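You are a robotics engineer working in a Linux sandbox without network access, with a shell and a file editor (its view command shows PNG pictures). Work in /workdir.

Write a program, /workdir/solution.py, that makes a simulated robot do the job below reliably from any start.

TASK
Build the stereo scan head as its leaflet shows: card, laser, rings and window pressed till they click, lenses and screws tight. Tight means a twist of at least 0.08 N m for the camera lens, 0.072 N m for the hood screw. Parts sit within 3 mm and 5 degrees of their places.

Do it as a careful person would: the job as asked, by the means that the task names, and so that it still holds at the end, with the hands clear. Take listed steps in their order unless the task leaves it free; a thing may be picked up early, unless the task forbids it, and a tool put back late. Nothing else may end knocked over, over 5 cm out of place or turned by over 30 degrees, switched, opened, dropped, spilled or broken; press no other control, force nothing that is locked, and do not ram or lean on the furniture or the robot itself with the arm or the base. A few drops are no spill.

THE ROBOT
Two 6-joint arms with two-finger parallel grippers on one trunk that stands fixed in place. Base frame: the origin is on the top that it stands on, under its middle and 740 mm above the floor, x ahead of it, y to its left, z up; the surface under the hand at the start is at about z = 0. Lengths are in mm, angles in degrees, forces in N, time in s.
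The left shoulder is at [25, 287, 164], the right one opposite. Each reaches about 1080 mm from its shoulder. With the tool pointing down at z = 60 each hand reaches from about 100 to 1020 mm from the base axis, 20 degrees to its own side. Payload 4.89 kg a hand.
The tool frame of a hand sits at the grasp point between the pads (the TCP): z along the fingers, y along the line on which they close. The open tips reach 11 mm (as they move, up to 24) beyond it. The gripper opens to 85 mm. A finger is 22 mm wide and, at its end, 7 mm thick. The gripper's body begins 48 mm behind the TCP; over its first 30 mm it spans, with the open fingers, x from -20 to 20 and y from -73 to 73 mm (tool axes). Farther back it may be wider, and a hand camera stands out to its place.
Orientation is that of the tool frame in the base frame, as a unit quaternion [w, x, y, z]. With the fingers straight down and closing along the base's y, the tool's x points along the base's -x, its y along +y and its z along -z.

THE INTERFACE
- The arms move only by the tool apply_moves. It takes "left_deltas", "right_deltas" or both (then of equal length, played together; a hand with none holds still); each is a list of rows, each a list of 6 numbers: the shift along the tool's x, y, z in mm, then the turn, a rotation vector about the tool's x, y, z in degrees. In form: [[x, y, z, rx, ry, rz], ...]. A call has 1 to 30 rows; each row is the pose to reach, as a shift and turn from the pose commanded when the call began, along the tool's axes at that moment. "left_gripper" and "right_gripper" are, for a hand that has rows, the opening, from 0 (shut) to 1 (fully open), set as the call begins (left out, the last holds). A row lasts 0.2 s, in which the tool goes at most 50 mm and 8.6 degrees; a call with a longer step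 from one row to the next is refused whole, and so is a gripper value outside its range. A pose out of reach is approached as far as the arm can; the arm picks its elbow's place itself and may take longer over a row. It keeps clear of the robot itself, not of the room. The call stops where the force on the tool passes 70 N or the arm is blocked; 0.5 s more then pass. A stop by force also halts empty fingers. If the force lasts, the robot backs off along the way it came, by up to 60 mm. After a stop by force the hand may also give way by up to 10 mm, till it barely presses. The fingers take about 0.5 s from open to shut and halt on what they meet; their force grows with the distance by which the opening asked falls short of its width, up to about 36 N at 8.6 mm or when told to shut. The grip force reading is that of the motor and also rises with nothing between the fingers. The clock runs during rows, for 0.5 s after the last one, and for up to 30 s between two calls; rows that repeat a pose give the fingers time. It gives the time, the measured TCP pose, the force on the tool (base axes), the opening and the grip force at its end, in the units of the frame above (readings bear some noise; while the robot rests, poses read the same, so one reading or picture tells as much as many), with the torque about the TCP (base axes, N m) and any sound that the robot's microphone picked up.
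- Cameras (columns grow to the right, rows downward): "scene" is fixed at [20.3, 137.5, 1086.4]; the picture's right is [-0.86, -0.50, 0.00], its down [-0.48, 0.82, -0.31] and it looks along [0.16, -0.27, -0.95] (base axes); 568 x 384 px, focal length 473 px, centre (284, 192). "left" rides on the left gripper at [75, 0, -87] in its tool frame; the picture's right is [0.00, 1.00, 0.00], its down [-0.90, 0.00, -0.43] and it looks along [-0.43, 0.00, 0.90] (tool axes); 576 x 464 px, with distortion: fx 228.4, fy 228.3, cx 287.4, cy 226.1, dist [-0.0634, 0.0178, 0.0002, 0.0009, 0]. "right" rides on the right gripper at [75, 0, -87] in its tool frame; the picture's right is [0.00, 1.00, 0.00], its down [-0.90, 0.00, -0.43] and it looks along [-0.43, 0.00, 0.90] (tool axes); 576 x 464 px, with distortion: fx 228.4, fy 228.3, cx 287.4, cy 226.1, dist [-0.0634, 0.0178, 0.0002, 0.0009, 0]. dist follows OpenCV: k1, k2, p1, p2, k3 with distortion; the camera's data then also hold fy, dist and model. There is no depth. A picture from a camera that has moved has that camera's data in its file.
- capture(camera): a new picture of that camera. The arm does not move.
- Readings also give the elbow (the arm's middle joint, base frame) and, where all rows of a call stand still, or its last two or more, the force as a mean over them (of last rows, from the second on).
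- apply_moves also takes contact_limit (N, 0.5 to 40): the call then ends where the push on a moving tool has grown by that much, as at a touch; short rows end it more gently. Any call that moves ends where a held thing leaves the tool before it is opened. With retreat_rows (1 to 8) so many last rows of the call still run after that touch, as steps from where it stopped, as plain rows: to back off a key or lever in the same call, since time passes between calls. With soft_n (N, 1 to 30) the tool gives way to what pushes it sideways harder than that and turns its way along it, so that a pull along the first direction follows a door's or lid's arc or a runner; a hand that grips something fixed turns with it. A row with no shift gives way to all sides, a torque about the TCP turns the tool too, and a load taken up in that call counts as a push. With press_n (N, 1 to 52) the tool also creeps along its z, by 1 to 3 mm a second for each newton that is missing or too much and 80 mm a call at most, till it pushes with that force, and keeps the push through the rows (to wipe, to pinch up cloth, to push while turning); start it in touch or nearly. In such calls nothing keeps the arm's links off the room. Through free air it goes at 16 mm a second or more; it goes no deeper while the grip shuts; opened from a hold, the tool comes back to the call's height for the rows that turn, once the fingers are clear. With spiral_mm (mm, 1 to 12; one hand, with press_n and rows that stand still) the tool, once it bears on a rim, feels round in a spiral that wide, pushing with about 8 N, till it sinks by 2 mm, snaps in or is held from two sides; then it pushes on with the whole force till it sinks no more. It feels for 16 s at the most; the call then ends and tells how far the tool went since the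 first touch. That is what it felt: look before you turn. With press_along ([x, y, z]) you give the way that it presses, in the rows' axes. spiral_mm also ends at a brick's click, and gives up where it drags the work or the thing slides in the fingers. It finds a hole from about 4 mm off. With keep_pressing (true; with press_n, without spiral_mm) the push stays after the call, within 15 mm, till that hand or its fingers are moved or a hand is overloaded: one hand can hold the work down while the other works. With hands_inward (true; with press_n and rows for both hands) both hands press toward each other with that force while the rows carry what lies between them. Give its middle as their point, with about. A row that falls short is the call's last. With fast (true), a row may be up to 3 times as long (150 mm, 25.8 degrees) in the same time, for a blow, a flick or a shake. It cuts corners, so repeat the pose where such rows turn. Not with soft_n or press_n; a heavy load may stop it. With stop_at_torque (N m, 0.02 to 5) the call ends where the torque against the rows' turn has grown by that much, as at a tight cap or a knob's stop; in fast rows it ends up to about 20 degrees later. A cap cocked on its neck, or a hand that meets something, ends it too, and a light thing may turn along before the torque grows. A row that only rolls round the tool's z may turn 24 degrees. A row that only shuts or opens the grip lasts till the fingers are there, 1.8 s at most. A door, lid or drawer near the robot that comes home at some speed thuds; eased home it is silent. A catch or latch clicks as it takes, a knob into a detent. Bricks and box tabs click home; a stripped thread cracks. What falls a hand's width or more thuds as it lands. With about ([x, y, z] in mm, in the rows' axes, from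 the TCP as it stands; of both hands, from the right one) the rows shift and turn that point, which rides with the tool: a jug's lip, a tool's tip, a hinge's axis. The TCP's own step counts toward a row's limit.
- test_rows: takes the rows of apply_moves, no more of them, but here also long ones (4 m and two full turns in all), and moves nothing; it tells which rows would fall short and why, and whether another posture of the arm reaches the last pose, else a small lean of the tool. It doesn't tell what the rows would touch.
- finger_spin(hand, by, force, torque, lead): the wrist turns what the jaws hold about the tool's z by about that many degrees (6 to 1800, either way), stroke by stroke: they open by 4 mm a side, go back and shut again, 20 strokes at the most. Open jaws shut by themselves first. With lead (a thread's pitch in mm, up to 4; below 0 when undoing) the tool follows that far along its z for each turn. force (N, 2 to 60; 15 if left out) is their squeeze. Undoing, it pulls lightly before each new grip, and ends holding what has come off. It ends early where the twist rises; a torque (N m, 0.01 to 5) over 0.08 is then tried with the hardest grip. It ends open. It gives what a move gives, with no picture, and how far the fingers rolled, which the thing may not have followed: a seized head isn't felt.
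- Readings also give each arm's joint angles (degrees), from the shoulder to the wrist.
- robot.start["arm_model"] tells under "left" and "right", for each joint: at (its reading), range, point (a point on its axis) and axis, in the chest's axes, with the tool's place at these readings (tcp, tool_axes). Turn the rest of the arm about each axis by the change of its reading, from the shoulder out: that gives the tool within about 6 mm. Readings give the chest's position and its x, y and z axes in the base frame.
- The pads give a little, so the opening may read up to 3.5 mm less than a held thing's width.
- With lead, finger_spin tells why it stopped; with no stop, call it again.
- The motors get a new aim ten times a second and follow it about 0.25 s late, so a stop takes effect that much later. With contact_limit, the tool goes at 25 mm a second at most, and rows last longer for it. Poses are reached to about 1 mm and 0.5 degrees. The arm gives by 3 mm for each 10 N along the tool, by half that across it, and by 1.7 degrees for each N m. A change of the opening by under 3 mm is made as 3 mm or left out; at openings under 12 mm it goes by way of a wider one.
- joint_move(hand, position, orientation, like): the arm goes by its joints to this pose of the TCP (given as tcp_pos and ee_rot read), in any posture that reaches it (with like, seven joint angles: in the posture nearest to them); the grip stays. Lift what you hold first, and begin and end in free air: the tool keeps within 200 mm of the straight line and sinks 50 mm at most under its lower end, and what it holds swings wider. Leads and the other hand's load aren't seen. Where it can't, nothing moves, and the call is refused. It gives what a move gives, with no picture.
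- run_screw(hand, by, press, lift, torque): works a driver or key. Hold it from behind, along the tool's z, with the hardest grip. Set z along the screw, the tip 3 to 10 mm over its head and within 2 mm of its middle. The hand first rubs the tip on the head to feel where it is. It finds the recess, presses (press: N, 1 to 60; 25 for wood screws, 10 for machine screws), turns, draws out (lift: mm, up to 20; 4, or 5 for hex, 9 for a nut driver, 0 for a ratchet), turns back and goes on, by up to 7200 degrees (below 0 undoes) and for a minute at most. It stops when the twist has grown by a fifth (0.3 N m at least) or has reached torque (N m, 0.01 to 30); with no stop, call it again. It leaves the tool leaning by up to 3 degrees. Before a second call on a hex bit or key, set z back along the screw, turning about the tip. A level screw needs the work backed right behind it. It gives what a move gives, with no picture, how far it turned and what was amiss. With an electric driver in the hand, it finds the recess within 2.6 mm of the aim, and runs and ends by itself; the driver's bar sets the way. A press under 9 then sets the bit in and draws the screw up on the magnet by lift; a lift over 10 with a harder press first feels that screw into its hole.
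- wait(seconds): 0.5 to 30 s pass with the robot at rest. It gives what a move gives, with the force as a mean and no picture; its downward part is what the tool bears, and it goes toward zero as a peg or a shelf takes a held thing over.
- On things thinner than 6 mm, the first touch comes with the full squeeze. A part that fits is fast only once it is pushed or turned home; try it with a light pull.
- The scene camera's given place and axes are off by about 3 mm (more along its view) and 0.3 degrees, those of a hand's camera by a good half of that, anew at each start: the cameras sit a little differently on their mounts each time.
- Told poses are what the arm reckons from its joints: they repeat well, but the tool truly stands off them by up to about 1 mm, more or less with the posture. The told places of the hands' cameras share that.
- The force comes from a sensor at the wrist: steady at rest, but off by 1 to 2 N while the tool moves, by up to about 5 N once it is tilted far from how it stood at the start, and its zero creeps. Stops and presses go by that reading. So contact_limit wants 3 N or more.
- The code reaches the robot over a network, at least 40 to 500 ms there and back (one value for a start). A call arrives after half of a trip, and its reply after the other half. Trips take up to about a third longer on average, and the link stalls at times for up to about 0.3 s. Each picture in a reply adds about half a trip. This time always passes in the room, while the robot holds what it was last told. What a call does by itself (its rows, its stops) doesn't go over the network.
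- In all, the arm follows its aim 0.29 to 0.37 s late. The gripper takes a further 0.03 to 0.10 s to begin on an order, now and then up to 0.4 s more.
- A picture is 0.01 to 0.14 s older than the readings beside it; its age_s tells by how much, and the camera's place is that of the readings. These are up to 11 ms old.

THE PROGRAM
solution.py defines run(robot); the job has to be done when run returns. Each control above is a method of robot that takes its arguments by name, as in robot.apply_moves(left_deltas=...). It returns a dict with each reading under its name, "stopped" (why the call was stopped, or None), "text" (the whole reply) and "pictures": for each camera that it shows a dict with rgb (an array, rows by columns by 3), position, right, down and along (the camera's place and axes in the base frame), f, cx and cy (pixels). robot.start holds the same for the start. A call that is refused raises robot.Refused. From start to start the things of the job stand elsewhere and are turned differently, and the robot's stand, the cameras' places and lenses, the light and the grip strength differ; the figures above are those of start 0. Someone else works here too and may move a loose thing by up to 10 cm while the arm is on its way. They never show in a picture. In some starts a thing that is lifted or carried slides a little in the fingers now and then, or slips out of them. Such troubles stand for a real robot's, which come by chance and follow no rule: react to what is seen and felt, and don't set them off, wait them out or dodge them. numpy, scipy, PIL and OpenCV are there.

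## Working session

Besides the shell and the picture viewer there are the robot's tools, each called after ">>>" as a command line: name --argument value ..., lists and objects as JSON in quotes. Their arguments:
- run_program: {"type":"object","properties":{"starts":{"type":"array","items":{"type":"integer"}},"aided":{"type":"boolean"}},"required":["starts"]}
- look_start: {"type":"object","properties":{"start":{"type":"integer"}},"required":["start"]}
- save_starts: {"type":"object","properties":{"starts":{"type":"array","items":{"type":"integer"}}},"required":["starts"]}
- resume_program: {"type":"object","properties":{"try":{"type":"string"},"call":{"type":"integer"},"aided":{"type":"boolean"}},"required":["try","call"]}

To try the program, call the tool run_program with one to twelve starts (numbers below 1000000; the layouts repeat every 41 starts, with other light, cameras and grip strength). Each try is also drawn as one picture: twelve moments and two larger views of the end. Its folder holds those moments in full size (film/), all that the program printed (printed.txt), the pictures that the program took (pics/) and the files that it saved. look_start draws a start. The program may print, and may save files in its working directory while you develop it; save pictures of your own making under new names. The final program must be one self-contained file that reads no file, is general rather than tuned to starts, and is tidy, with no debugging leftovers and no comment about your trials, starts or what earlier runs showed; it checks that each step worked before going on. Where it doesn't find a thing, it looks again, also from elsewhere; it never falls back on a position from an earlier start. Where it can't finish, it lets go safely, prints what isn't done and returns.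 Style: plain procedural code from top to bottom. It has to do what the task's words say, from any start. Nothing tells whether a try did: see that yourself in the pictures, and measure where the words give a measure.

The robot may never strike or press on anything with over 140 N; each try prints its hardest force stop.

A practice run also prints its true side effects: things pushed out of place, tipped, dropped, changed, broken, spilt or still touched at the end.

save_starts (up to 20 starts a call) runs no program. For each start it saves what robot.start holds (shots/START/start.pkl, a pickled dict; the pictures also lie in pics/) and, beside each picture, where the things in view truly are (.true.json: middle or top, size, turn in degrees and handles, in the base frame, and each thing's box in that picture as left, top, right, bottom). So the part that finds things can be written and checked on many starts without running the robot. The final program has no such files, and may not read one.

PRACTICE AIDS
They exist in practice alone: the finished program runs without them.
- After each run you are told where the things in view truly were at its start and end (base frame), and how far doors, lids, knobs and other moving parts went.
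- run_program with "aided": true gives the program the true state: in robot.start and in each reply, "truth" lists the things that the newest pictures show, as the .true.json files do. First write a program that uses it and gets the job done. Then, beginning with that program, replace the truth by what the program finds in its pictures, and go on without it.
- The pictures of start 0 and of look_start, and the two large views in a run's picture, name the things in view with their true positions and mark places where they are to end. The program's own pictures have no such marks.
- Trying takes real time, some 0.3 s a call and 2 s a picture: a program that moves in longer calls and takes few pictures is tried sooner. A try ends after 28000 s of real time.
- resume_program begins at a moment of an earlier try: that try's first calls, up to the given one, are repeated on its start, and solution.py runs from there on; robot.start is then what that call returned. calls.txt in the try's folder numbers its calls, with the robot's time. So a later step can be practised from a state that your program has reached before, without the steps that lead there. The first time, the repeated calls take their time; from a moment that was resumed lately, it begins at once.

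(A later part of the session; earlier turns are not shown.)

```bash
cd /workdir; cat src/a0_note.py src/a_geometry.py src/b_parts.py
```

```text
def note(*a): pass
import itertools
import re

import cv2
import numpy as np
from scipy import ndimage
from scipy.spatial.transform import Rotation

HANDS = ("left", "right")
OTHER = {"left": "right", "right": "left"}
UP = np.array([0.0, 0.0, 1.0])


class Trouble(Exception):
    """A step did not work out."""


# ---------------------------------------------------------------- frames (4 x 4, mm and degrees)

def frame(position=(0, 0, 0), axes=np.eye(3)):
    result = np.eye(4)
    result[:3, :3] = axes
    result[:3, 3] = position
    return result


def shift(x=0.0, y=0.0, z=0.0):
    return frame((x, y, z))


def turn(x=0.0, y=0.0, z=0.0):
    return frame(axes=cv2.Rodrigues(np.radians([x, y, z]))[0])


def twist(six):
    return shift(*six[:3]) @ turn(*six[3:])


def untwist(pose):
    return np.r_[pose[:3, 3], Rotation.from_matrix(pose[:3, :3]).as_rotvec(degrees=True)]


def inverse(pose):
    return frame(-pose[:3, :3].T @ pose[:3, 3], pose[:3, :3].T)


def carry(pose, points):
    return np.asarray(points, float) @ pose[:3, :3].T + pose[:3, 3]


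def unit(vector):
    return vector / np.maximum(np.linalg.norm(vector, axis=-1, keepdims=True), 1e-9)


def heading(vector):
    return np.degrees(np.arctan2(vector[1], vector[0]))


def angle_between(a, b):
    return np.degrees(np.arccos(np.clip(unit(a) @ unit(b), -1, 1)))


def fingers_down(position, yaw):
    """Tool pose that points straight down; the hand camera looks along the heading yaw."""
    return shift(*position) @ turn(z=yaw) @ turn(y=180)


# ---------------------------------------------------------------- shapes

def block(length, width, z0, z1, colour=None, x=0.0, y=0.0, corner=0.5, edged=True):
    """A box standing on the part's x-y plane; edged tells whether its edges show clearly."""
    return {"middle": np.array([x, y, (z0 + z1) / 2]), "half": np.array([length, width, z1 - z0]) / 2,
            "corner": corner, "round": False, "colour": colour, "edged": edged}


def drum(diameter, z0, z1, colour=None, x=0.0, y=0.0, edged=True):
    return dict(block(diameter, diameter, z0, z1, colour, x, y, diameter / 2, edged), round=True)


def distance_to(solid, points):
    """Distance of points (in the solid's part frame) from the solid; below zero inside it."""
    offset = np.abs(points - solid["middle"])
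    if solid["round"]:
        offset = np.stack([np.hypot(offset[..., 0], offset[..., 1]), offset[..., 2]], -1) - solid["half"][1:]
    else:
        offset = offset - solid["half"]
    return np.linalg.norm(np.maximum(offset, 0), axis=-1) + np.minimum(offset.max(-1), 0)


def ray_span(solid, eye, points, shrink=0.15):
    """Where the rays from eye (0) through points (1) enter and leave the solid."""
    start, way, half = eye - solid["middle"], points - eye, solid["half"] - shrink
    way = np.where(np.abs(way) < 1e-9, 1e-9, way)
    a, b = (-half - start) / way, (half - start) / way
    enter, leave = np.minimum(a, b).max(1), np.maximum(a, b).min(1)
    if solid["round"]:
        square = (way[:, :2] ** 2).sum(1)
        nearest = -(way[:, :2] @ start[:2]) / square
        depth = nearest ** 2 - (start[:2] @ start[:2] - half[0] ** 2) / square
        root = np.sqrt(np.maximum(depth, 0))
        enter, leave = np.maximum(enter, nearest - root), np.minimum(leave, nearest + root)
    return enter, leave


def perimeter(solid, spacing):
    """Points round the solid's cross-section, with their outward normals."""
    corner = solid["corner"]
    core = solid["half"][:2] - corner
    count = max(int(np.ceil(corner * np.pi / 2 / spacing)), 3) if solid["round"] else 0
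    points, normals = [], []
    for quarter, signs in enumerate([(1, 1), (-1, 1), (-1, -1), (1, -1)]):
        for angle in (quarter + (np.arange(count) + 0.5) / max(count, 1)) * np.pi / 2:
            normals.append([np.cos(angle), np.sin(angle)])
            points.append(corner * np.array(normals[-1]))
        if not solid["round"]:
            normal = np.round([np.cos((quarter + 1) * np.pi / 2), np.sin((quarter + 1) * np.pi / 2)])
            first = core * signs + corner * normal
            last = 2 * (first @ normal) * normal - first
            steps = max(int(np.linalg.norm(last - first) / spacing), 1)
            for share in (np.arange(steps) + 1) / (steps + 1):
                normals.append(normal)
                points.append(first + share * (last - first))
    return np.array(points) + solid["middle"][:2], np.array(normals)


def outline(solid, eye, spacing):
    """Points on the solid's contour as seen from eye, with tangents and outward normals."""
    z0, z1 = solid["middle"][2] - solid["half"][2], solid["middle"][2] + solid["half"][2]
    flat, side = perimeter(solid, spacing)
    side = np.c_[side, np.zeros(len(side))]
    facing = ((eye[:2] - flat) * side[:, :2]).sum(1) > 0
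    points, tangents, normals = [], [], []
    for z, cap in ((z0, -UP), (z1, UP)):
        on = facing != ((eye[2] - z) * cap[2] > 0)
        points.append(np.c_[flat[on], np.full(on.sum(), z)])
        tangents.append(np.cross(UP, side[on]))
        normals.append(side[on] + cap)
    core = solid["half"][:2] - solid["corner"]
    pivots = solid["middle"][:2] + core * np.array([(1, 1), (-1, 1), (-1, -1), (1, -1)])
    ways = pivots - eye[:2]
    reach = np.linalg.norm(ways, axis=1)
    if facing.any() and reach.min() > solid["corner"]:
        ahead = unit(solid["middle"][:2] - eye[:2])
        angles = np.arctan2(ahead[0] * ways[:, 1] - ahead[1] * ways[:, 0], ways @ ahead)
        steps = max(int((z1 - z0) / spacing), 1)
        heights = z0 + (z1 - z0) * (np.arange(steps) + 1) / (steps + 1)
        for sign in (1, -1):
            graze = sign * angles + np.arcsin(solid["corner"] / reach)
            angle = np.arctan2(ahead[1], ahead[0]) + sign * (graze.max() + np.pi / 2)
            normal = np.array([np.cos(angle), np.sin(angle), 0])
            foot = pivots[graze.argmax()] + solid["corner"] * normal[:2]
            points.append(np.c_[np.tile(foot, (steps, 1)), heights])
            tangents.append(np.tile(UP, (steps, 1)))
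            normals.append(np.tile(normal, (steps, 1)))
    return np.vstack(points), np.vstack(tangents), np.vstack(normals)


def rim(solid, eye, spacing):
    """The edge of the solid's top face (a pocket's mouth, a print), where eye is above it."""
    z = solid["middle"][2] + solid["half"][2]
    flat, side = perimeter(solid, spacing)
    points, side = np.c_[flat, np.full(len(flat), z)], np.c_[side, np.zeros(len(side))]
    on = unit(eye - points)[:, 2] > 0.25
    return points[on], np.cross(UP, side[on]), side[on]


# ---------------------------------------------------------------- the gripper

def tip_reach(opening):
    """How far the finger tips stand beyond the TCP at this opening."""
    return np.sqrt(57.5 ** 2 - (opening / 2 - 5.7) ** 2) - 33.0


def gripper_solids(opening):
    tip, half = tip_reach(opening), opening / 2
    solids = [block(40, 80, -80, -46)]
    for side in (1, -1):
        solids += [block(22, 8, tip - 38, tip, y=side * (half + 4)),
                   block(22, 14, tip - 38, tip - 5, y=side * (half + 7)),
                   block(36, 34 + 0.3 * half, -80, tip - 40, y=side * (0.85 * half + 14))]
    return solids


def gripper_balls(opening):
    """The hand as balls (x, y, z, radius) in its tool frame."""
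    tip, half = tip_reach(opening), opening / 2
    knuckle = np.array([58.0, -62 - 0.27 * opening])
    joint = np.array([half + 20, tip - 48])
    balls = [(0, 0, -150, 40), (0, 0, -122, 40), (0, 0, -72, 26), (0, 24, -82, 24), (0, -24, -82, 24),
             (80, 0, -99, 21), (55, 0, -112, 12), (-45, 0, -112, 21), (-45, 0, -94, 21)]
    for side in (1, -1):
        for x in (-7.5, 0, 7.5):
            balls.append((x, side * (half + 3.7), tip - 3.7, 3.7))
        for x, back in itertools.product((-4.5, 4.5), (12, 22, 32)):
            balls.append((x, side * (half + 7.2), tip - back, 7.2))
        for x in (-8, 8):
            balls += [(x, side * (half + 8), tip - 47, 11), (x, side * (half / 2 + 10), tip / 2 - 58, 11)]
        for share in (0, 0.5, 1):
            y, z = joint + share * (knuckle - joint)
            balls.append((0, side * y, z, 12))
    return np.array(balls, float)


# ---------------------------------------------------------------- the things of the job
# A part's frame has its origin under its middle, and z up as it sits in the finished head.

DECK, LEDGE, HOOD_TOP, BOSS_TOP = 14.0, 6.0, 43.3, 49.2
ROOF = LEDGE + HOOD_TOP
CAMERA_X, SCREW_X, SINK_AT, LASER_AT, SLOT_Y = 68.0, 104.0, (-22.0, -8.0), (20.0, -4.0), 19.3


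def lying(height, middle, tilt=90.0, spin=0.0):
    return shift(z=height) @ turn(y=tilt) @ turn(z=spin) @ shift(z=-middle)


def toppled(height):
    return shift(z=height) @ turn(x=180)


# solids: the body; marks: holes and prints on top faces; rests: the ways it may lie on the bench, the
# usual one first; key: a colour blob that gives it away (colour, height, radius), or a pair of such
# blobs (and their distance); count: how many the job has.
MODELS = {
    "chassis": {
        "solids": [block(234, 58, 0, LEDGE, "grey", corner=5), block(224, 50, LEDGE, DECK, "grey", edged=False),
                   *[drum(10.5, DECK, 46, "yellow", side * SCREW_X) for side in (1, -1)]],
        "marks": [*[block(29.8, 29.8, 0, DECK, "shade", side * CAMERA_X) for side in (1, -1)],
                  block(25.8, 25.8, 0, DECK, "shade", *SINK_AT), drum(20.8, 0, DECK, "shade", *LASER_AT),
                  block(80.8, 2.3, 0, DECK, "shade", 0, SLOT_Y),
                  *[drum(5, 0, 46, "shade", side * SCREW_X) for side in (1, -1)]],
        "rests": [shift()], "key": ("yellow", 34, 5, 2 * SCREW_X), "body": "grey", "count": 1, "views": (6,)},
    "hood": {
        "solids": [block(234, 58, 0, HOOD_TOP, "light", corner=2),
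                   drum(19.5, HOOD_TOP, BOSS_TOP, None, *LASER_AT, edged=False),
                   *[drum(35, HOOD_TOP, BOSS_TOP, None, side * CAMERA_X, edged=False) for side in (1, -1)]],
        "marks": [*[block(1.9, 24, 0, HOOD_TOP, "shade", -34 + 4.8 * i, -8, 0.1) for i in range(6)],
                  *[drum(5.4, 0, HOOD_TOP, "shade", side * SCREW_X) for side in (1, -1)],
                  *[drum(29.2, 0, BOSS_TOP, "hole", side * CAMERA_X) for side in (1, -1)],
                  drum(14.6, 0, BOSS_TOP, "hole", *LASER_AT)],
        "rests": [shift()], "key": ("hole", 46, 11, 2 * CAMERA_X), "body": None, "count": 1, "views": (6,)},
    "holder": {
        "solids": [block(110, 90, 0, 16, "slate", corner=7)],
        "marks": [drum(5.4, 0, 16, "shade", side * 28, 22.4) for side in (1, -1)],
        "rests": [shift()], "key": ("slate", 14, 36), "body": "slate", "count": 1, "period": 180},
    "card": {
        "solids": [block(79.5, 1.6, 0, 37.4, "green", corner=0.1), block(25.8, 4, 12.5, 34.5, "metal", 0, -2.8),
                   *[block(13, 1.4, 15.5, 26.5, "shade", side * 28, -1.5, 0.1) for side in (1, -1)]],
        "rests": [shift(z=4), lying(0.8, 18.7, spin=-90), lying(2.8, 18.7, spin=90)],
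        "key": ("green", 26, 18), "body": None, "count": 1, "sunk": 13, "sure": 0.45, "views": (6, 170)},
    "sink": {
        "solids": [block(25, 25, 0, 34.2, "copper", corner=0.2)],
        "rests": [shift(), lying(12.5, 17), lying(12.5, 17, spin=90), toppled(34.2)],
        "key": ("copper", 14, 12), "body": "copper", "count": 1, "period": 180},
    "laser": {
        "solids": [drum(19.8, 0, 22, "blue"), drum(20.2, 22, 30, "yellow"), drum(19.8, 30, 38, "blue"),
                   drum(12.2, 38, 41.8, None, edged=False)],
        "rests": [lying(10, 19), shift(), toppled(41.8)], "key": ("blue", 10, 13), "body": "blue", "count": 1, "period": 0},
    "module": {
        "solids": [block(28.6, 28.6, 0, 30.5, "red", corner=2), drum(25.3, 30.5, 35.5, "metal")],
        "rests": [shift(), lying(14.3, 15), toppled(35.5)], "key": ("red", 14, 14), "body": "red", "count": 2, "period": 90},
    "screw": {
        "solids": [drum(5, 0, 22, "steel"), drum(9, 22, 26, "steel")],
        "rests": [lying(3.6, 15, 83), shift(), toppled(26)], "key": ("steel", 3.5, 6), "body": "steel", "count": 2, "period": 0},
    "lens": {
        "solids": [drum(16, 0, 5.5, "metal", edged=False), drum(23.5, 5.5, 21.4, "dark"),
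                   drum(25.4, 21.4, 23.6, "metal", edged=False), drum(27.2, 23.6, 41, "dark")],
        "rests": [lying(13.2, 23, 87), shift(), toppled(41)], "key": ("dark", 13, 13), "body": "dark", "count": 2, "period": 0},
    "ring": {
        "solids": [drum(52, 0, 11.8, "dark")],
        "marks": [drum(35.5, 0, 11.8, "open")],
        "rests": [shift(), toppled(11.8)], "key": ("dark", 8, 26), "body": "dark", "count": 2, "period": 0},
    "window": {
        "solids": [drum(26, 0, 15.4, "blue")],
        "marks": [drum(18, 0, 15.4, "shade")],
        "rests": [shift(), lying(13, 7.7), toppled(15.4)], "key": ("blue", 9, 12), "body": "blue", "count": 1, "period": 0},
    "driver": {
        "solids": [drum(5.5, 0, 105, edged=False), drum(25, 105, 128, "copper"), drum(31, 128, 188, "dark"),
                   drum(31, 188, 200, "copper")],
        "rests": [lying(14.5, 155, 86)], "key": ("copper", 14, 10, 78), "body": "dark", "count": 1},
}


def middle_of(model):
    """The middle of the thing's main body, on its own z axis."""
    return UP * np.average([solid["middle"][2] for solid in model["solids"]],
                           weights=[solid["half"].prod() for solid in model["solids"]])


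def balls_of(model):
    """A carried thing as balls (x, y, z, radius) in its own frame."""
    balls = []
    for solid in model["solids"]:
        radius = min(solid["half"].min(), 8.0) if not solid["round"] else min(solid["half"].min(), 14.0)
        room = solid["half"] - radius
        spots = [np.linspace(-r, r, int(np.ceil(2 * r / max(2 * radius, 14))) + 1) for r in room]
        for spot in itertools.product(*spots):
            across = np.hypot(spot[0], spot[1])
            scale = min(1.0, room[0] / across) if solid["round"] and across else 1.0
            balls.append([*(solid["middle"] + np.array(spot) * (scale, scale, 1)), radius])
    return np.array(balls)
```

```bash
cd /workdir; cat src/c_vision.py src/d_motion.py
```

```text
# ---------------------------------------------------------------- pictures and model fitting

# How the layers of a picture (red, green, blue, coolness) change from the background to each colour.
DARKER, COOLER = (-0.33, -0.34, -0.33, 0), (0, 0, 0, 3.0)
TINTS = {"dark": DARKER, "shade": DARKER, "hole": DARKER, "metal": np.negative(DARKER), "open": np.negative(DARKER),
         "steel": COOLER, "light": COOLER, "slate": COOLER, "grey": (-1.3, -0.34, 0.65, 0), "red": (1.0, -1.0, 0.0, 0), "copper": (0.8, 0, -0.8, 0),
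         "blue": (-1.0, 0.0, 1.0, 0), "green": (-0.6, 1.0, -0.4, 0), "yellow": (0.5, 0.5, -1.0, 0)}
FULL = {"uint8": np.float32(255), "int16": np.float32(4096)}    # pictures are kept as whole numbers; these stand for 1
LOWEST_ROW = 340                                                # below it a hand camera sees little but its gripper
mount = {hand: np.eye(4) for hand in HANDS}                     # where each camera truly is, from its told pose


def develop(picture, hand, tool, opening):
    """A hand camera's picture, scaled so that the bright bench is neutral and about 1.

    Its layers are red, green, blue and coolness: blueness whatever the brightness, which shows no shadows.
    """
    axes = np.array([picture["right"], picture["down"], picture["along"]], float).T
    shot = {"hand": hand, "tool": tool, "opening": opening, "layers": picture["rgb"].astype(np.uint8),
            "told": frame(picture["position"], Rotation.from_matrix(axes).as_matrix()),
            "focal": np.array([picture["f"], picture.get("fy", picture["f"])]),
            "centre": np.array([picture["cx"], picture["cy"]]), "dist": np.array(picture.get("dist", np.zeros(5)))}
    rgb = shot["layers"] / np.float32(255)
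    ground = np.mgrid[0:560:10, -460:300:10, 0:1].reshape(3, -1).T
    pixels = project(shot, ground[in_view(shot, ground)])
    tones = sample(shot["layers"], pixels[None])[0] if len(pixels) > 150 else rgb[:250:4, ::4].reshape(-1, 3)
    white = np.median(tones[tones.sum(1) >= np.percentile(tones.sum(1), 60)], axis=0)
    rgb = cv2.GaussianBlur(rgb / np.maximum(white, 0.13), (0, 0), 0.6)
    coolness = (rgb[..., 2] - rgb[..., :2].mean(2)) / (rgb.mean(2) + 0.1)
    shot["layers"] = np.int16(np.dstack([rgb, coolness]) * FULL["int16"])
    return shot


def camera(shot):
    return shot["told"] @ mount[shot["hand"]]


def project(shot, points, eye=None):
    """Pixels of base-frame points; those behind the camera or far off its view land outside."""
    local = carry(inverse(camera(shot) if eye is None else eye), points)
    x, y = np.moveaxis(local[..., :2] / np.maximum(local[..., 2:], 1e-3), -1, 0)
    k1, k2, p1, p2, k3 = shot["dist"]
    square = np.minimum(x * x + y * y, 4.0)
    radial = 1 + square * (k1 + square * (k2 + square * k3))
    bent = np.stack([x * radial + 2 * p1 * x * y + p2 * (square + 2 * x * x),
                     y * radial + p1 * (square + 2 * y * y) + 2 * p2 * x * y], -1)
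    return np.clip(bent * shot["focal"] + shot["centre"], -1e4, 1e4)


def sample(image, pixels):
    pixels = pixels.astype(np.float32)
    values = cv2.remap(image, pixels[..., 0], pixels[..., 1], cv2.INTER_LINEAR, borderMode=cv2.BORDER_REPLICATE)
    return values / FULL[image.dtype.name]


def in_view(shot, points, screens=(), border=4):
    """Which points are in the picture and not behind the gripper or one of the screens."""
    pixels = project(shot, points)
    height, width = shot["layers"].shape[:2]
    seen = (pixels > border).all(1) & (pixels < (width - border, height - border)).all(1)
    eye = camera(shot)[:3, 3]
    for pose, solids in [(shot["tool"], gripper_solids(shot["opening"])), *screens]:
        back = inverse(pose)
        local_eye, local = carry(back, eye), carry(back, points)
        for solid in solids:
            enter, leave = ray_span(solid, local_eye, local, -1.2)
            seen &= ~((enter < leave) & (leave > 0) & (enter < 1.0))
    return seen


def visible_edges(model, pose, shot, screens=(), spacing=2.0):
    """The model's edge points that this picture should show: points, tangents, normals, colours."""
    eye = carry(inverse(pose), camera(shot)[:3, 3])
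    found = []
    for kind, solids in ((outline, model["solids"]), (rim, model.get("marks", ()))):
        for solid in solids:
            if not solid["edged"]:
                continue
            points, tangents, normals = kind(solid, eye, spacing)
            keep = np.ones(len(points), bool)
            for other in model["solids"]:
                if other is not solid and len(points):
                    enter, leave = ray_span(other, eye, points, 0.15 if kind is rim else -0.1)
                    alike = kind is outline and other["colour"] == solid["colour"]
                    keep &= ~((enter < leave) & ((enter < 1) | alike))
            colours = np.tile(TINTS[solid["colour"]], (len(points), 1))
            found.append(np.c_[points, tangents, normals, colours][keep])
    edges = np.vstack(found)
    return edges[in_view(shot, carry(pose, edges[:, :3]), screens)] if len(edges) else edges


def match_edges(shot, pose, edges, reach):
    """For each edge point, the nearby step in its colour: pixel, direction across, strength."""
    at = project(shot, carry(pose, edges[:, :3]))
    along = unit(project(shot, carry(pose, edges[:, :3] + 0.1 * edges[:, 3:6])) - at)
    across = np.c_[-along[:, 1], along[:, 0]]
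    outward = project(shot, carry(pose, edges[:, :3] + 0.1 * edges[:, 6:9])) - at
    across *= np.where((across * outward).sum(1) < 0, -1, 1)[:, None]
    steps = np.arange(-reach - 1.5, reach + 1.51, 0.5)
    line = at[:, None] + steps[:, None] * across[:, None]
    colour = sum(sample(shot["layers"], line + side * along[:, None]) for side in (-1, 0, 1)) / 3
    level = (colour * edges[:, None, 9:]).sum(2)
    drop, steps = level[:, :-4] - level[:, 4:], steps[2:-2]
    peak = (drop[:, 1:-1] >= drop[:, :-2]) & (drop[:, 1:-1] >= drop[:, 2:])
    merit = np.where(peak, drop[:, 1:-1], 0) * np.exp(-0.5 * (steps[1:-1] / reach) ** 2)
    best, rows = merit.argmax(1) + 1, np.arange(len(at))
    before, top, after = drop[rows, best - 1], drop[rows, best], drop[rows, best + 1]
    offset = steps[best] + 0.25 * np.clip((after - before) / np.maximum(2 * top - before - after, 1e-6), -1, 1)
    return at + offset[:, None] * across, across, np.where(merit.max(1) > 0, top, 0), offset


def fit(model, pose, shots, slack, pivot=None, reaches=(6, 4, 2.5, 2), screens=(), calibrate=False):
    """Move pose till the model's edges lie on those in the pictures.

    slack: how far it may be off, in the axes of pivot (three shifts, three turns). With
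    calibrate the camera's place on its mount is refined too. Returns the pose, the share
    of edge points that were found in place, and how many were in view.
    """
    pivot = shift(*pose[:3, 3]) if pivot is None else pivot
    local, hand = inverse(pivot) @ pose, shots[0]["hand"]
    slack = np.r_[slack, 0.4, [2.0, 2.0, 2.0, 0.25, 0.25, 0.25] if calibrate else np.zeros(6)]
    free = np.flatnonzero(slack)
    change = np.r_[np.zeros(7), untwist(mount[hand])]
    share = count = 0
    for reach in reaches:
        pose = pivot @ twist(change[:6]) @ local
        matches = []
        for shot in shots:
            edges = visible_edges(model, pose, shot, screens)
            if len(edges):
                matches.append((shot, edges[:, :3], *match_edges(shot, pose, edges, reach)))
        count = sum(len(match[1]) for match in matches)
        if count < 8:
            return pose, 0.0, count
        strength = np.concatenate([match[4] for match in matches])
        trust = np.clip(strength / 0.12 - 0.15, 0, 1)

        def misfit(values):
            moved, parts = pivot @ twist(values[:6]) @ local, []
            for shot, points, pixels, across, _, _ in matches:
                eye = shot["told"] @ twist(values[7:]) if calibrate else None
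                parts.append(((project(shot, carry(moved, points), eye) - pixels) * across).sum(1))
            return np.concatenate(parts) + values[6]

        error = misfit(change)
        slopes = np.array([misfit(change + 0.01 * np.eye(13)[i]) - error for i in free]).T / 0.01
        step = np.zeros(len(free))
        for scale in (reach / 2, reach / 3, reach / 5, reach / 5):
            weight = trust / (1 + ((error + slopes @ step) / scale) ** 2) ** 2
            normal = slopes.T @ (slopes * weight[:, None]) + np.diag(slack[free] ** -2.0)
            step = -np.linalg.solve(normal, slopes.T @ (weight * error) + change[free] / slack[free] ** 2)
        change[free] += step
        share = float(np.mean(trust * (np.abs(error + slopes @ step) < 1.0)))
        if calibrate:
            mount[hand] = twist(change[7:])
    return pivot @ twist(change[:6]) @ local, share, count


def rays(shot, pixels):
    """Directions (camera axes, z = 1) of these pixels."""
    (fx, fy), (cx, cy) = shot["focal"], shot["centre"]
    matrix = np.array([[fx, 0, cx], [0, fy, cy], [0, 0, 1]])
    flat = cv2.undistortPoints(np.float32(pixels).reshape(-1, 1, 2), matrix, shot["dist"])[:, 0]
    return np.c_[flat, np.ones(len(flat))]


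def unhidden(shot):
    """The picture's pixels that neither the hand nor its load covers (1, else 0)."""
    if "unhidden" not in shot:
        height, width = LOWEST_ROW, shot["layers"].shape[1]
        pixels = np.mgrid[1.5:height:4, 1.5:width:4][::-1].reshape(2, -1).T
        seen = in_view(shot, carry(camera(shot), 400 * rays(shot, pixels)), shot.get("load", ()), border=0)
        seen = cv2.resize(cv2.erode(np.float32(seen.reshape(height // 4, -1)), np.ones((3, 3))), (width, height))
        shot["unhidden"] = cv2.copyMakeBorder(np.uint8(255 * seen[2:-2, 2:-2]), 2, 2, 2, 2, cv2.BORDER_CONSTANT)
    return shot["unhidden"]


# ---------------------------------------------------------------- what the program knows

now = {}                                    # the latest readings
heard = []                                  # the sounds so far
aim = {}                                    # the pose last commanded for each tool
held = {hand: None for hand in HANDS}       # the thing in each hand
things = []                                 # kind, pose and state: loose, held, started (on its thread) or fitted
bench = {"fixtures": [], "points": None, "clutter": None, "mirages": [], "misses": [], "upset": set()}
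chance = np.random.default_rng(0)


def take_in(reply):
    now.update(reply)
    heard.extend(line for line in reply["text"].splitlines() if line.startswith("heard"))
    return reply


def standing(*but):
    """The things that are on the bench or in the head, but for these."""
    return [thing for thing in things if thing["state"] != "held" and not any(thing is other for other in but)]


def forget(thing):
    things[:] = [other for other in things if other is not thing]
    for hand in HANDS:
        if held[hand] is thing:
            held[hand] = None


def tool(hand):
    w, x, y, z = now[hand + "_ee_rot"]
    return frame(now[hand + "_tcp_pos"], Rotation.from_quat([x, y, z, w]).as_matrix())


def joints(hand):
    return np.delete(np.array(now[hand + "_joint angles"], float), 2)


def opening(hand):
    return float(now[hand + "_width"])


def pose_of(thing):
    for hand in HANDS:
        if held[hand] is thing:
            return tool(hand) @ thing["grasp"]
    return thing["pose"]


# ---------------------------------------------------------------- the arms
# The left arm is the mirror image of the right one, so the formulas are those of the right.

MIRROR = {"left": np.diag([1.0, -1.0, 1.0, 1.0]), "right": np.eye(4)}
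SHOULDER = np.array([60.0, -420.0, 164.0])
UPPER_ARM, FOREARM, SIDESTEP, WRIST, HAND = 425.0, 392.0, 134.0, 100.0, 242.0
JOINT_LOW = np.array([-166, -90, 8, -60, 14, -170])
JOINT_HIGH = np.array([166, 108, 160, 268, 166, 170])
PARKS = np.array([[-30, -15, 85, 70, 90, 0], [-160, -10, 20, 10, 90, 0], [-90, -10, 20, 10, 90, 0]], float)
TALLEST_PART = 48.0
TRUNK = [drum(100, 0, 56), block(180, 56, 56, 112, x=-18), block(44, 44, 112, 1500)]
WALLS = [block(200, 4000, 0, 2000, x=790), block(4000, 200, 0, 2000, y=850)]    # the bench stands in a corner
PLINTHS = [drum(192, 0, 200, x=60, y=side * 420) for side in (1, -1)]


def solve_arm(hand, pose):
    """Joint angles that put the tool at pose (elbow up), or None."""
    pose = MIRROR[hand] @ pose @ MIRROR[hand]
    across, along = pose[:3, 0], pose[:3, 2]
    wrist = pose[:3, 3] - HAND * along - SHOULDER
    radius = np.hypot(wrist[0], wrist[1])
    if radius < SIDESTEP + 20:
        return None
    pan = np.arctan2(wrist[1], wrist[0]) - np.arcsin(SIDESTEP / radius)
    out, side = np.array([np.cos(pan), np.sin(pan), 0]), np.array([-np.sin(pan), np.cos(pan), 0])
    pitch = np.arctan2(-along @ out, -along[2])
    link = np.cos(pitch) * out - np.sin(pitch) * UP
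    ahead, high = (wrist - WRIST * link) @ out, (wrist - WRIST * link)[2]
    bend = (ahead ** 2 + high ** 2 - UPPER_ARM ** 2 - FOREARM ** 2) / (2 * UPPER_ARM * FOREARM)
    if abs(bend) > 1:
        return None
    elbow = np.arccos(bend)
    lift = np.arctan2(ahead, high) - np.arctan2(FOREARM * np.sin(elbow), UPPER_ARM + FOREARM * bend)
    roll = np.arctan2(across @ np.cross(link, along), -across @ link)
    angles = np.degrees([pan, lift, elbow, lift + elbow - pitch, np.arccos(np.clip(along @ side, -1, 1)), roll])
    return angles if (angles > JOINT_LOW).all() and (angles < JOINT_HIGH).all() else None


def place_arm(hand, postures):
    """For each row of joint angles: the tool's pose, and the arm's links as balls."""
    pan, lift, elbow, nod, swing, roll = np.radians(np.atleast_2d(postures)).T[..., None]
    out = np.hstack([np.cos(pan), np.sin(pan), 0 * pan])
    side = np.cross(UP, out)
    upper = UPPER_ARM * (np.sin(lift) * out + np.cos(lift) * UP)
    lower = FOREARM * (np.sin(lift + elbow) * out + np.cos(lift + elbow) * UP)
    pitch = lift + elbow - nod
    link = np.cos(pitch) * out - np.sin(pitch) * UP
    along = np.cos(swing) * side - np.sin(swing) * (np.sin(pitch) * out + np.cos(pitch) * UP)
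    across = np.sin(roll) * np.cross(link, along) - np.cos(roll) * link
    first = SHOULDER + upper + lower
    last = first + SIDESTEP * side + WRIST * link
    poses = np.tile(np.eye(4), (len(out), 1, 1))
    poses[:, :3] = np.stack([across, np.cross(along, across), along, last + HAND * along], -1)
    balls = [(SHOULDER + 0 * out - down * UP, 72) for down in (0, 60, 120)]
    balls += [(SHOULDER + step * side, 64) for step in (70, 115, 152)]
    balls += [(SHOULDER + 138 * side + share * upper, 54) for share in np.linspace(0.14, 0.86, 7)]
    balls += [(SHOULDER + step * side + upper, 66) for step in (10, 75, 145)]
    balls += [(SHOULDER + 7 * side + upper + share * lower, 48) for share in np.linspace(0.15, 0.88, 7)]
    balls += [(first + step * side, 46) for step in (-12, 35, 85)]
    balls += [(last + step * link, 46) for step in (-115, -70, -35)]
    balls += [(last + step * along, 44) for step in (-20, 20, 60)]
    centres = np.stack([centre for centre, _ in balls], 1) @ MIRROR[hand][:3, :3]
    return MIRROR[hand] @ poses @ MIRROR[hand], centres, np.array([radius for _, radius in balls], float)


def arm_balls(hand, postures, width, load=None):
    """Centres and radii of the links, the hand and its load, and the number of link balls."""
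    poses, centres, radii = place_arm(hand, postures)
    local = gripper_balls(width)
    if load is not None:
        extra = balls_of(MODELS[load["kind"]])
        local = np.vstack([local, np.c_[carry(load["grasp"], extra[:, :3]), extra[:, 3]]])
    riding = np.einsum("nij,kj->nki", poses[:, :3, :3], local[:, :3]) + poses[:, None, :3, 3]
    return np.concatenate([centres, riding], 1), np.r_[radii, local[:, 3]], len(radii)


def gaps(centres, radii, others, other_radii):
    """Least distance between two sets of balls, for each posture."""
    square = ((centres ** 2).sum(-1)[..., None] + (others ** 2).sum(-1)[..., None, :]
              - 2 * centres @ np.swapaxes(others, -1, -2))
    return (np.sqrt(np.maximum(square, 0)) - radii[:, None] - other_radii).min((-1, -2))


def clearance(hand, postures, width=None, load="held", skip=(), partner="present", floor=0.0):
    """Free space (mm) round the arm in each posture, less the margin that its links need."""
    load = held[hand] if isinstance(load, str) else load
    centres, radii, links = arm_balls(hand, postures, opening(hand) if width is None else width, load)
    padded = radii + np.where(np.arange(len(radii)) < links, 6, np.clip(radii - 8, 0, 4))
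    free = [(centres[:, 3:, 2] - padded[3:] - np.where(radii[3:] < 8, floor or -25, floor)).min(1),
            gaps(centres[:, links - 3:], radii[links - 3:], centres[:, :16], radii[:16]) - 12,
            gaps(centres[:, links:], radii[links:], centres[:, 16:links - 6], radii[16:links - 6]) - 8]
    if partner is not None:
        other = OTHER[hand]
        posture = joints(other) if isinstance(partner, str) else partner
        theirs, their_radii, _ = arm_balls(other, posture, opening(other), held[other])
        free.append(gaps(centres, padded, theirs[0], their_radii) - 12)
    obstacles = [(thing["pose"], MODELS[thing["kind"]]["solids"], 0) for thing in standing(*skip)]
    free += [(distance_to(plinth, centres[:, links - 6:]) - radii[links - 6:]).min(1) for plinth in PLINTHS]
    obstacles += [(np.eye(4), TRUNK + WALLS, 4), *[(pose, solids, 4) for pose, solids in bench["fixtures"]]]
    for pose, solids, margin in obstacles:
        local = carry(inverse(pose), centres[:, 3:])
        free += [(distance_to(solid, local) - padded[3:]).min(1) - margin for solid in solids]
    if bench["clutter"] is not None:
        free.append((clutter_distance(centres[:, 3:]) - padded[3:]).min(1))
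    return np.min(free, axis=0)


def room(hand, poses, width, load=None, skip=()):
    """The least clearance of the hand in these poses, the other arm aside; -inf out of reach."""
    postures = [solve_arm(hand, pose) for pose in poses]
    if any(posture is None for posture in postures):
        return -np.inf
    return clearance(hand, np.array(postures), width, load, skip, None).min()


def between(start, end, step=3.0):
    return np.linspace(start, end, int(np.abs(end - start).max() / step) + 2)


def plan(hand, goal):
    """Postures from the present one to goal that keep clear of everything, or None."""
    start = joints(hand)
    ends = clearance(hand, np.array([start, goal]), floor=TALLEST_PART)

    def passable(a, b):
        path = between(a, b, 1.5)
        far = [np.abs(path - end).max(1) for end in (start, goal)]
        need = np.minimum(14, np.minimum(*[min(free, 14) - 1.5 + 0.7 * f for free, f in zip(ends, far)]))
        return all((clearance(hand, path[i::4], floor=TALLEST_PART) >= need[i::4]).all()
                   for i in (2, 0, 1, 3) if len(path) > i)

    if passable(start, goal):
        return [start, goal]
    trees = [[[start]], [[goal]]]
    poses = place_arm(hand, np.array([start, goal]))[0]
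    raised = [solve_arm(hand, shift(z=rise) @ pose) for rise in (50, 110, 200) for pose in poses]
    raised += [np.r_[end[0], PARKS[1, 1:5], end[5]] for end in (start, goal)]
    for attempt in range(260):
        if attempt < len(raised):
            via = raised[attempt]
        else:
            via = start + chance.uniform() * (goal - start)
            via += chance.normal(size=6) * (25, 18, 25, 20, 12, 50) * chance.uniform(0.3, 1.5)
            via = np.clip(via - (0, 8, 8, 16, 0, 0), JOINT_LOW, JOINT_HIGH)
        if via is None or clearance(hand, via, floor=TALLEST_PART)[0] < 14:
            continue
        reached = []
        for tree in trees:
            nearest = sorted(tree, key=lambda branch: np.abs(branch[-1] - via).sum())[:3]
            branch = next((branch for branch in nearest if passable(branch[-1], via)), None)
            if branch is not None:
                tree.append(branch + [via])
                reached.append(tree[-1])
        if len(reached) == 2:
            route = reached[0] + reached[1][-2::-1]
            for i in range(len(route) - 2, 0, -1):
                if passable(route[i - 1], route[i + 1]):
                    del route[i]
            return route
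    return None


# ---------------------------------------------------------------- moving

PLAY = np.array([0.45, 0.45, 0.45, 0.25, 0.25, 0.25])   # how far a tool may rest from its aim


def play(robot, hand, poses, **options):
    """Run the tool through these poses, one row each. Returns the last reply."""
    while poses:
        rows = [untwist(inverse(aim[hand]) @ pose) for pose in poses[:30]]
        wide = [i for i, row in enumerate(rows) if np.linalg.norm(row[3:]) > 150]
        rows = rows[:wide[0]] if wide else rows
        reply = take_in(robot.apply_moves(**{hand + "_deltas": np.round(rows, 3).tolist()}, **options))
        aim[hand], poses = poses[len(rows) - 1], poses[len(rows):]
        error = untwist(inverse(aim[hand]) @ tool(hand))
        aim[hand] = tool(hand) if reply["stopped"] else aim[hand] @ twist(error - np.clip(error, -PLAY, PLAY))
        check_load(robot, hand, reply["stopped"] or "")
        if reply["stopped"] or np.linalg.norm(error[:3]) > 15:
            break
    return reply


def check_load(robot, hand, stop):
    """Notice when the thing has slipped out of the fingers, or nearly."""
    thing = held[hand]
    if thing is not None and "left the tool" in stop:
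        take_in(robot.wait(seconds=1.5))
    if thing is not None and opening(hand) < max(0.6 * thing["width"] - 1, 1.0):
        thing.update(pose=pose_of(thing), state="loose", astray=True)
        held[hand] = None
        bench["upset"].add(thing["kind"])
        raise Trouble(f"the {thing['kind']} slipped out of the {hand} hand")
    if thing is not None and "left the tool" in stop:
        thing["misfit"] = True
        raise Trouble(f"the {thing['kind']} slid in the {hand} hand")


def straight(start, end, speed):
    """Poses along the straight line from start to end, at speed (mm/s) or a little less."""
    change = untwist(inverse(start) @ end)
    count = int(max(np.linalg.norm(change[:3]) / (0.2 * speed), np.linalg.norm(change[3:]) / 8)) + 1
    return [start @ twist(change * (i + 1) / count) for i in range(count)]


def glide(robot, hand, goal, speed=120, **options):
    return play(robot, hand, straight(aim[hand], goal, speed), **options)


def arrived(hand, goal):
    error = untwist(inverse(goal) @ tool(hand))
    return np.linalg.norm(error[:3]) < 8 and np.linalg.norm(error[3:]) < 2


def follow(robot, hand, route, last):
    """Go through the postures of a route, easing in and out, and end at the pose last."""
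    dense = np.vstack([between(a, b, 0.5) for a, b in zip(route, route[1:])])
    poses = place_arm(hand, dense)[0]
    turned = Rotation.from_matrix(np.swapaxes(poses[:-1, :3, :3], 1, 2) @ poses[1:, :3, :3]).magnitude()
    stride = 40 if held[hand] is None else 26
    effort = np.maximum.reduce([np.linalg.norm(np.diff(poses[:, :3, 3], axis=0), axis=1) / stride,
                                np.degrees(turned) / 7.2, np.abs(np.diff(dense, axis=0)).max(1) / 10])
    done = np.r_[0, np.cumsum(effort)]
    pace = np.ones(int(np.ceil(done[-1])) + 2)
    pace[[0, -1]] = 0.4
    marks = np.cumsum(pace)[:-1] / pace.sum() * done[-1]
    stops = np.array([np.interp(marks, done, column) for column in dense.T]).T
    play(robot, hand, [*place_arm(hand, stops)[0], last])


def travel(robot, hand, goal, alone=True):
    """Take the tool to the pose goal by a free way; the other arm steps aside if it must."""
    posture = solve_arm(hand, goal)
    if posture is None:
        raise Trouble(f"the {hand} hand cannot reach a pose")
    for _ in range(3):
        if alone:
            give_way(robot, OTHER[hand], [posture])
        route = plan(hand, posture)
        if route is None and alone:
            park(robot, OTHER[hand], PARKS[1])
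            route = plan(hand, posture)
        if route is None:
            break
        follow(robot, hand, route, goal)
        if arrived(hand, goal):
            return
        aim[hand] = tool(hand)
        glide(robot, hand, shift(z=30) @ aim[hand])
    raise Trouble(f"the {hand} hand finds no free way")


def park(robot, hand, posture=PARKS[0]):
    if np.abs(joints(hand) - posture).max() < 3:
        return
    route = plan(hand, posture)
    if route is None:
        raise Trouble(f"the {hand} hand finds no way aside")
    follow(robot, hand, route, place_arm(hand, posture)[0][0])


def room_left(hand, posture, postures):
    """How far this arm, in posture, stays from the other one in its postures."""
    mine, radii, _ = arm_balls(hand, posture, 85)
    theirs, their_radii, _ = arm_balls(OTHER[hand], np.array(postures), 85)
    return gaps(theirs, their_radii, mine[0], radii).min()


def give_way(robot, hand, postures):
    """Park this arm if it stands where the other one, in these postures, has to be."""
    way = np.vstack([between(joints(OTHER[hand]), postures[0], 8), postures])
    if room_left(hand, joints(hand), way) < 50:
        room = [min(room_left(hand, posture, way), 50) for posture in PARKS]
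        park(robot, hand, PARKS[int(np.argmax(room))])


def set_grip(robot, hand, width):
    """Open or shut the fingers to width (mm) and wait till they are there."""
    return play(robot, hand, [aim[hand]], **{hand + "_gripper": float(np.clip(width / 85, 0, 1))})


def snap(robot, hand):
    """A new picture from this hand's camera, with what it holds and where the arms are."""
    shot = develop(robot.capture(camera=hand)["pictures"][hand], hand, tool(hand), opening(hand))
    shot["load"] = [(pose_of(held[hand]), MODELS[held[hand]["kind"]]["solids"])] if held[hand] else []
    shot["arms"] = [arm_balls(side, joints(side), opening(side))[:2] for side in HANDS]
    return shot
```

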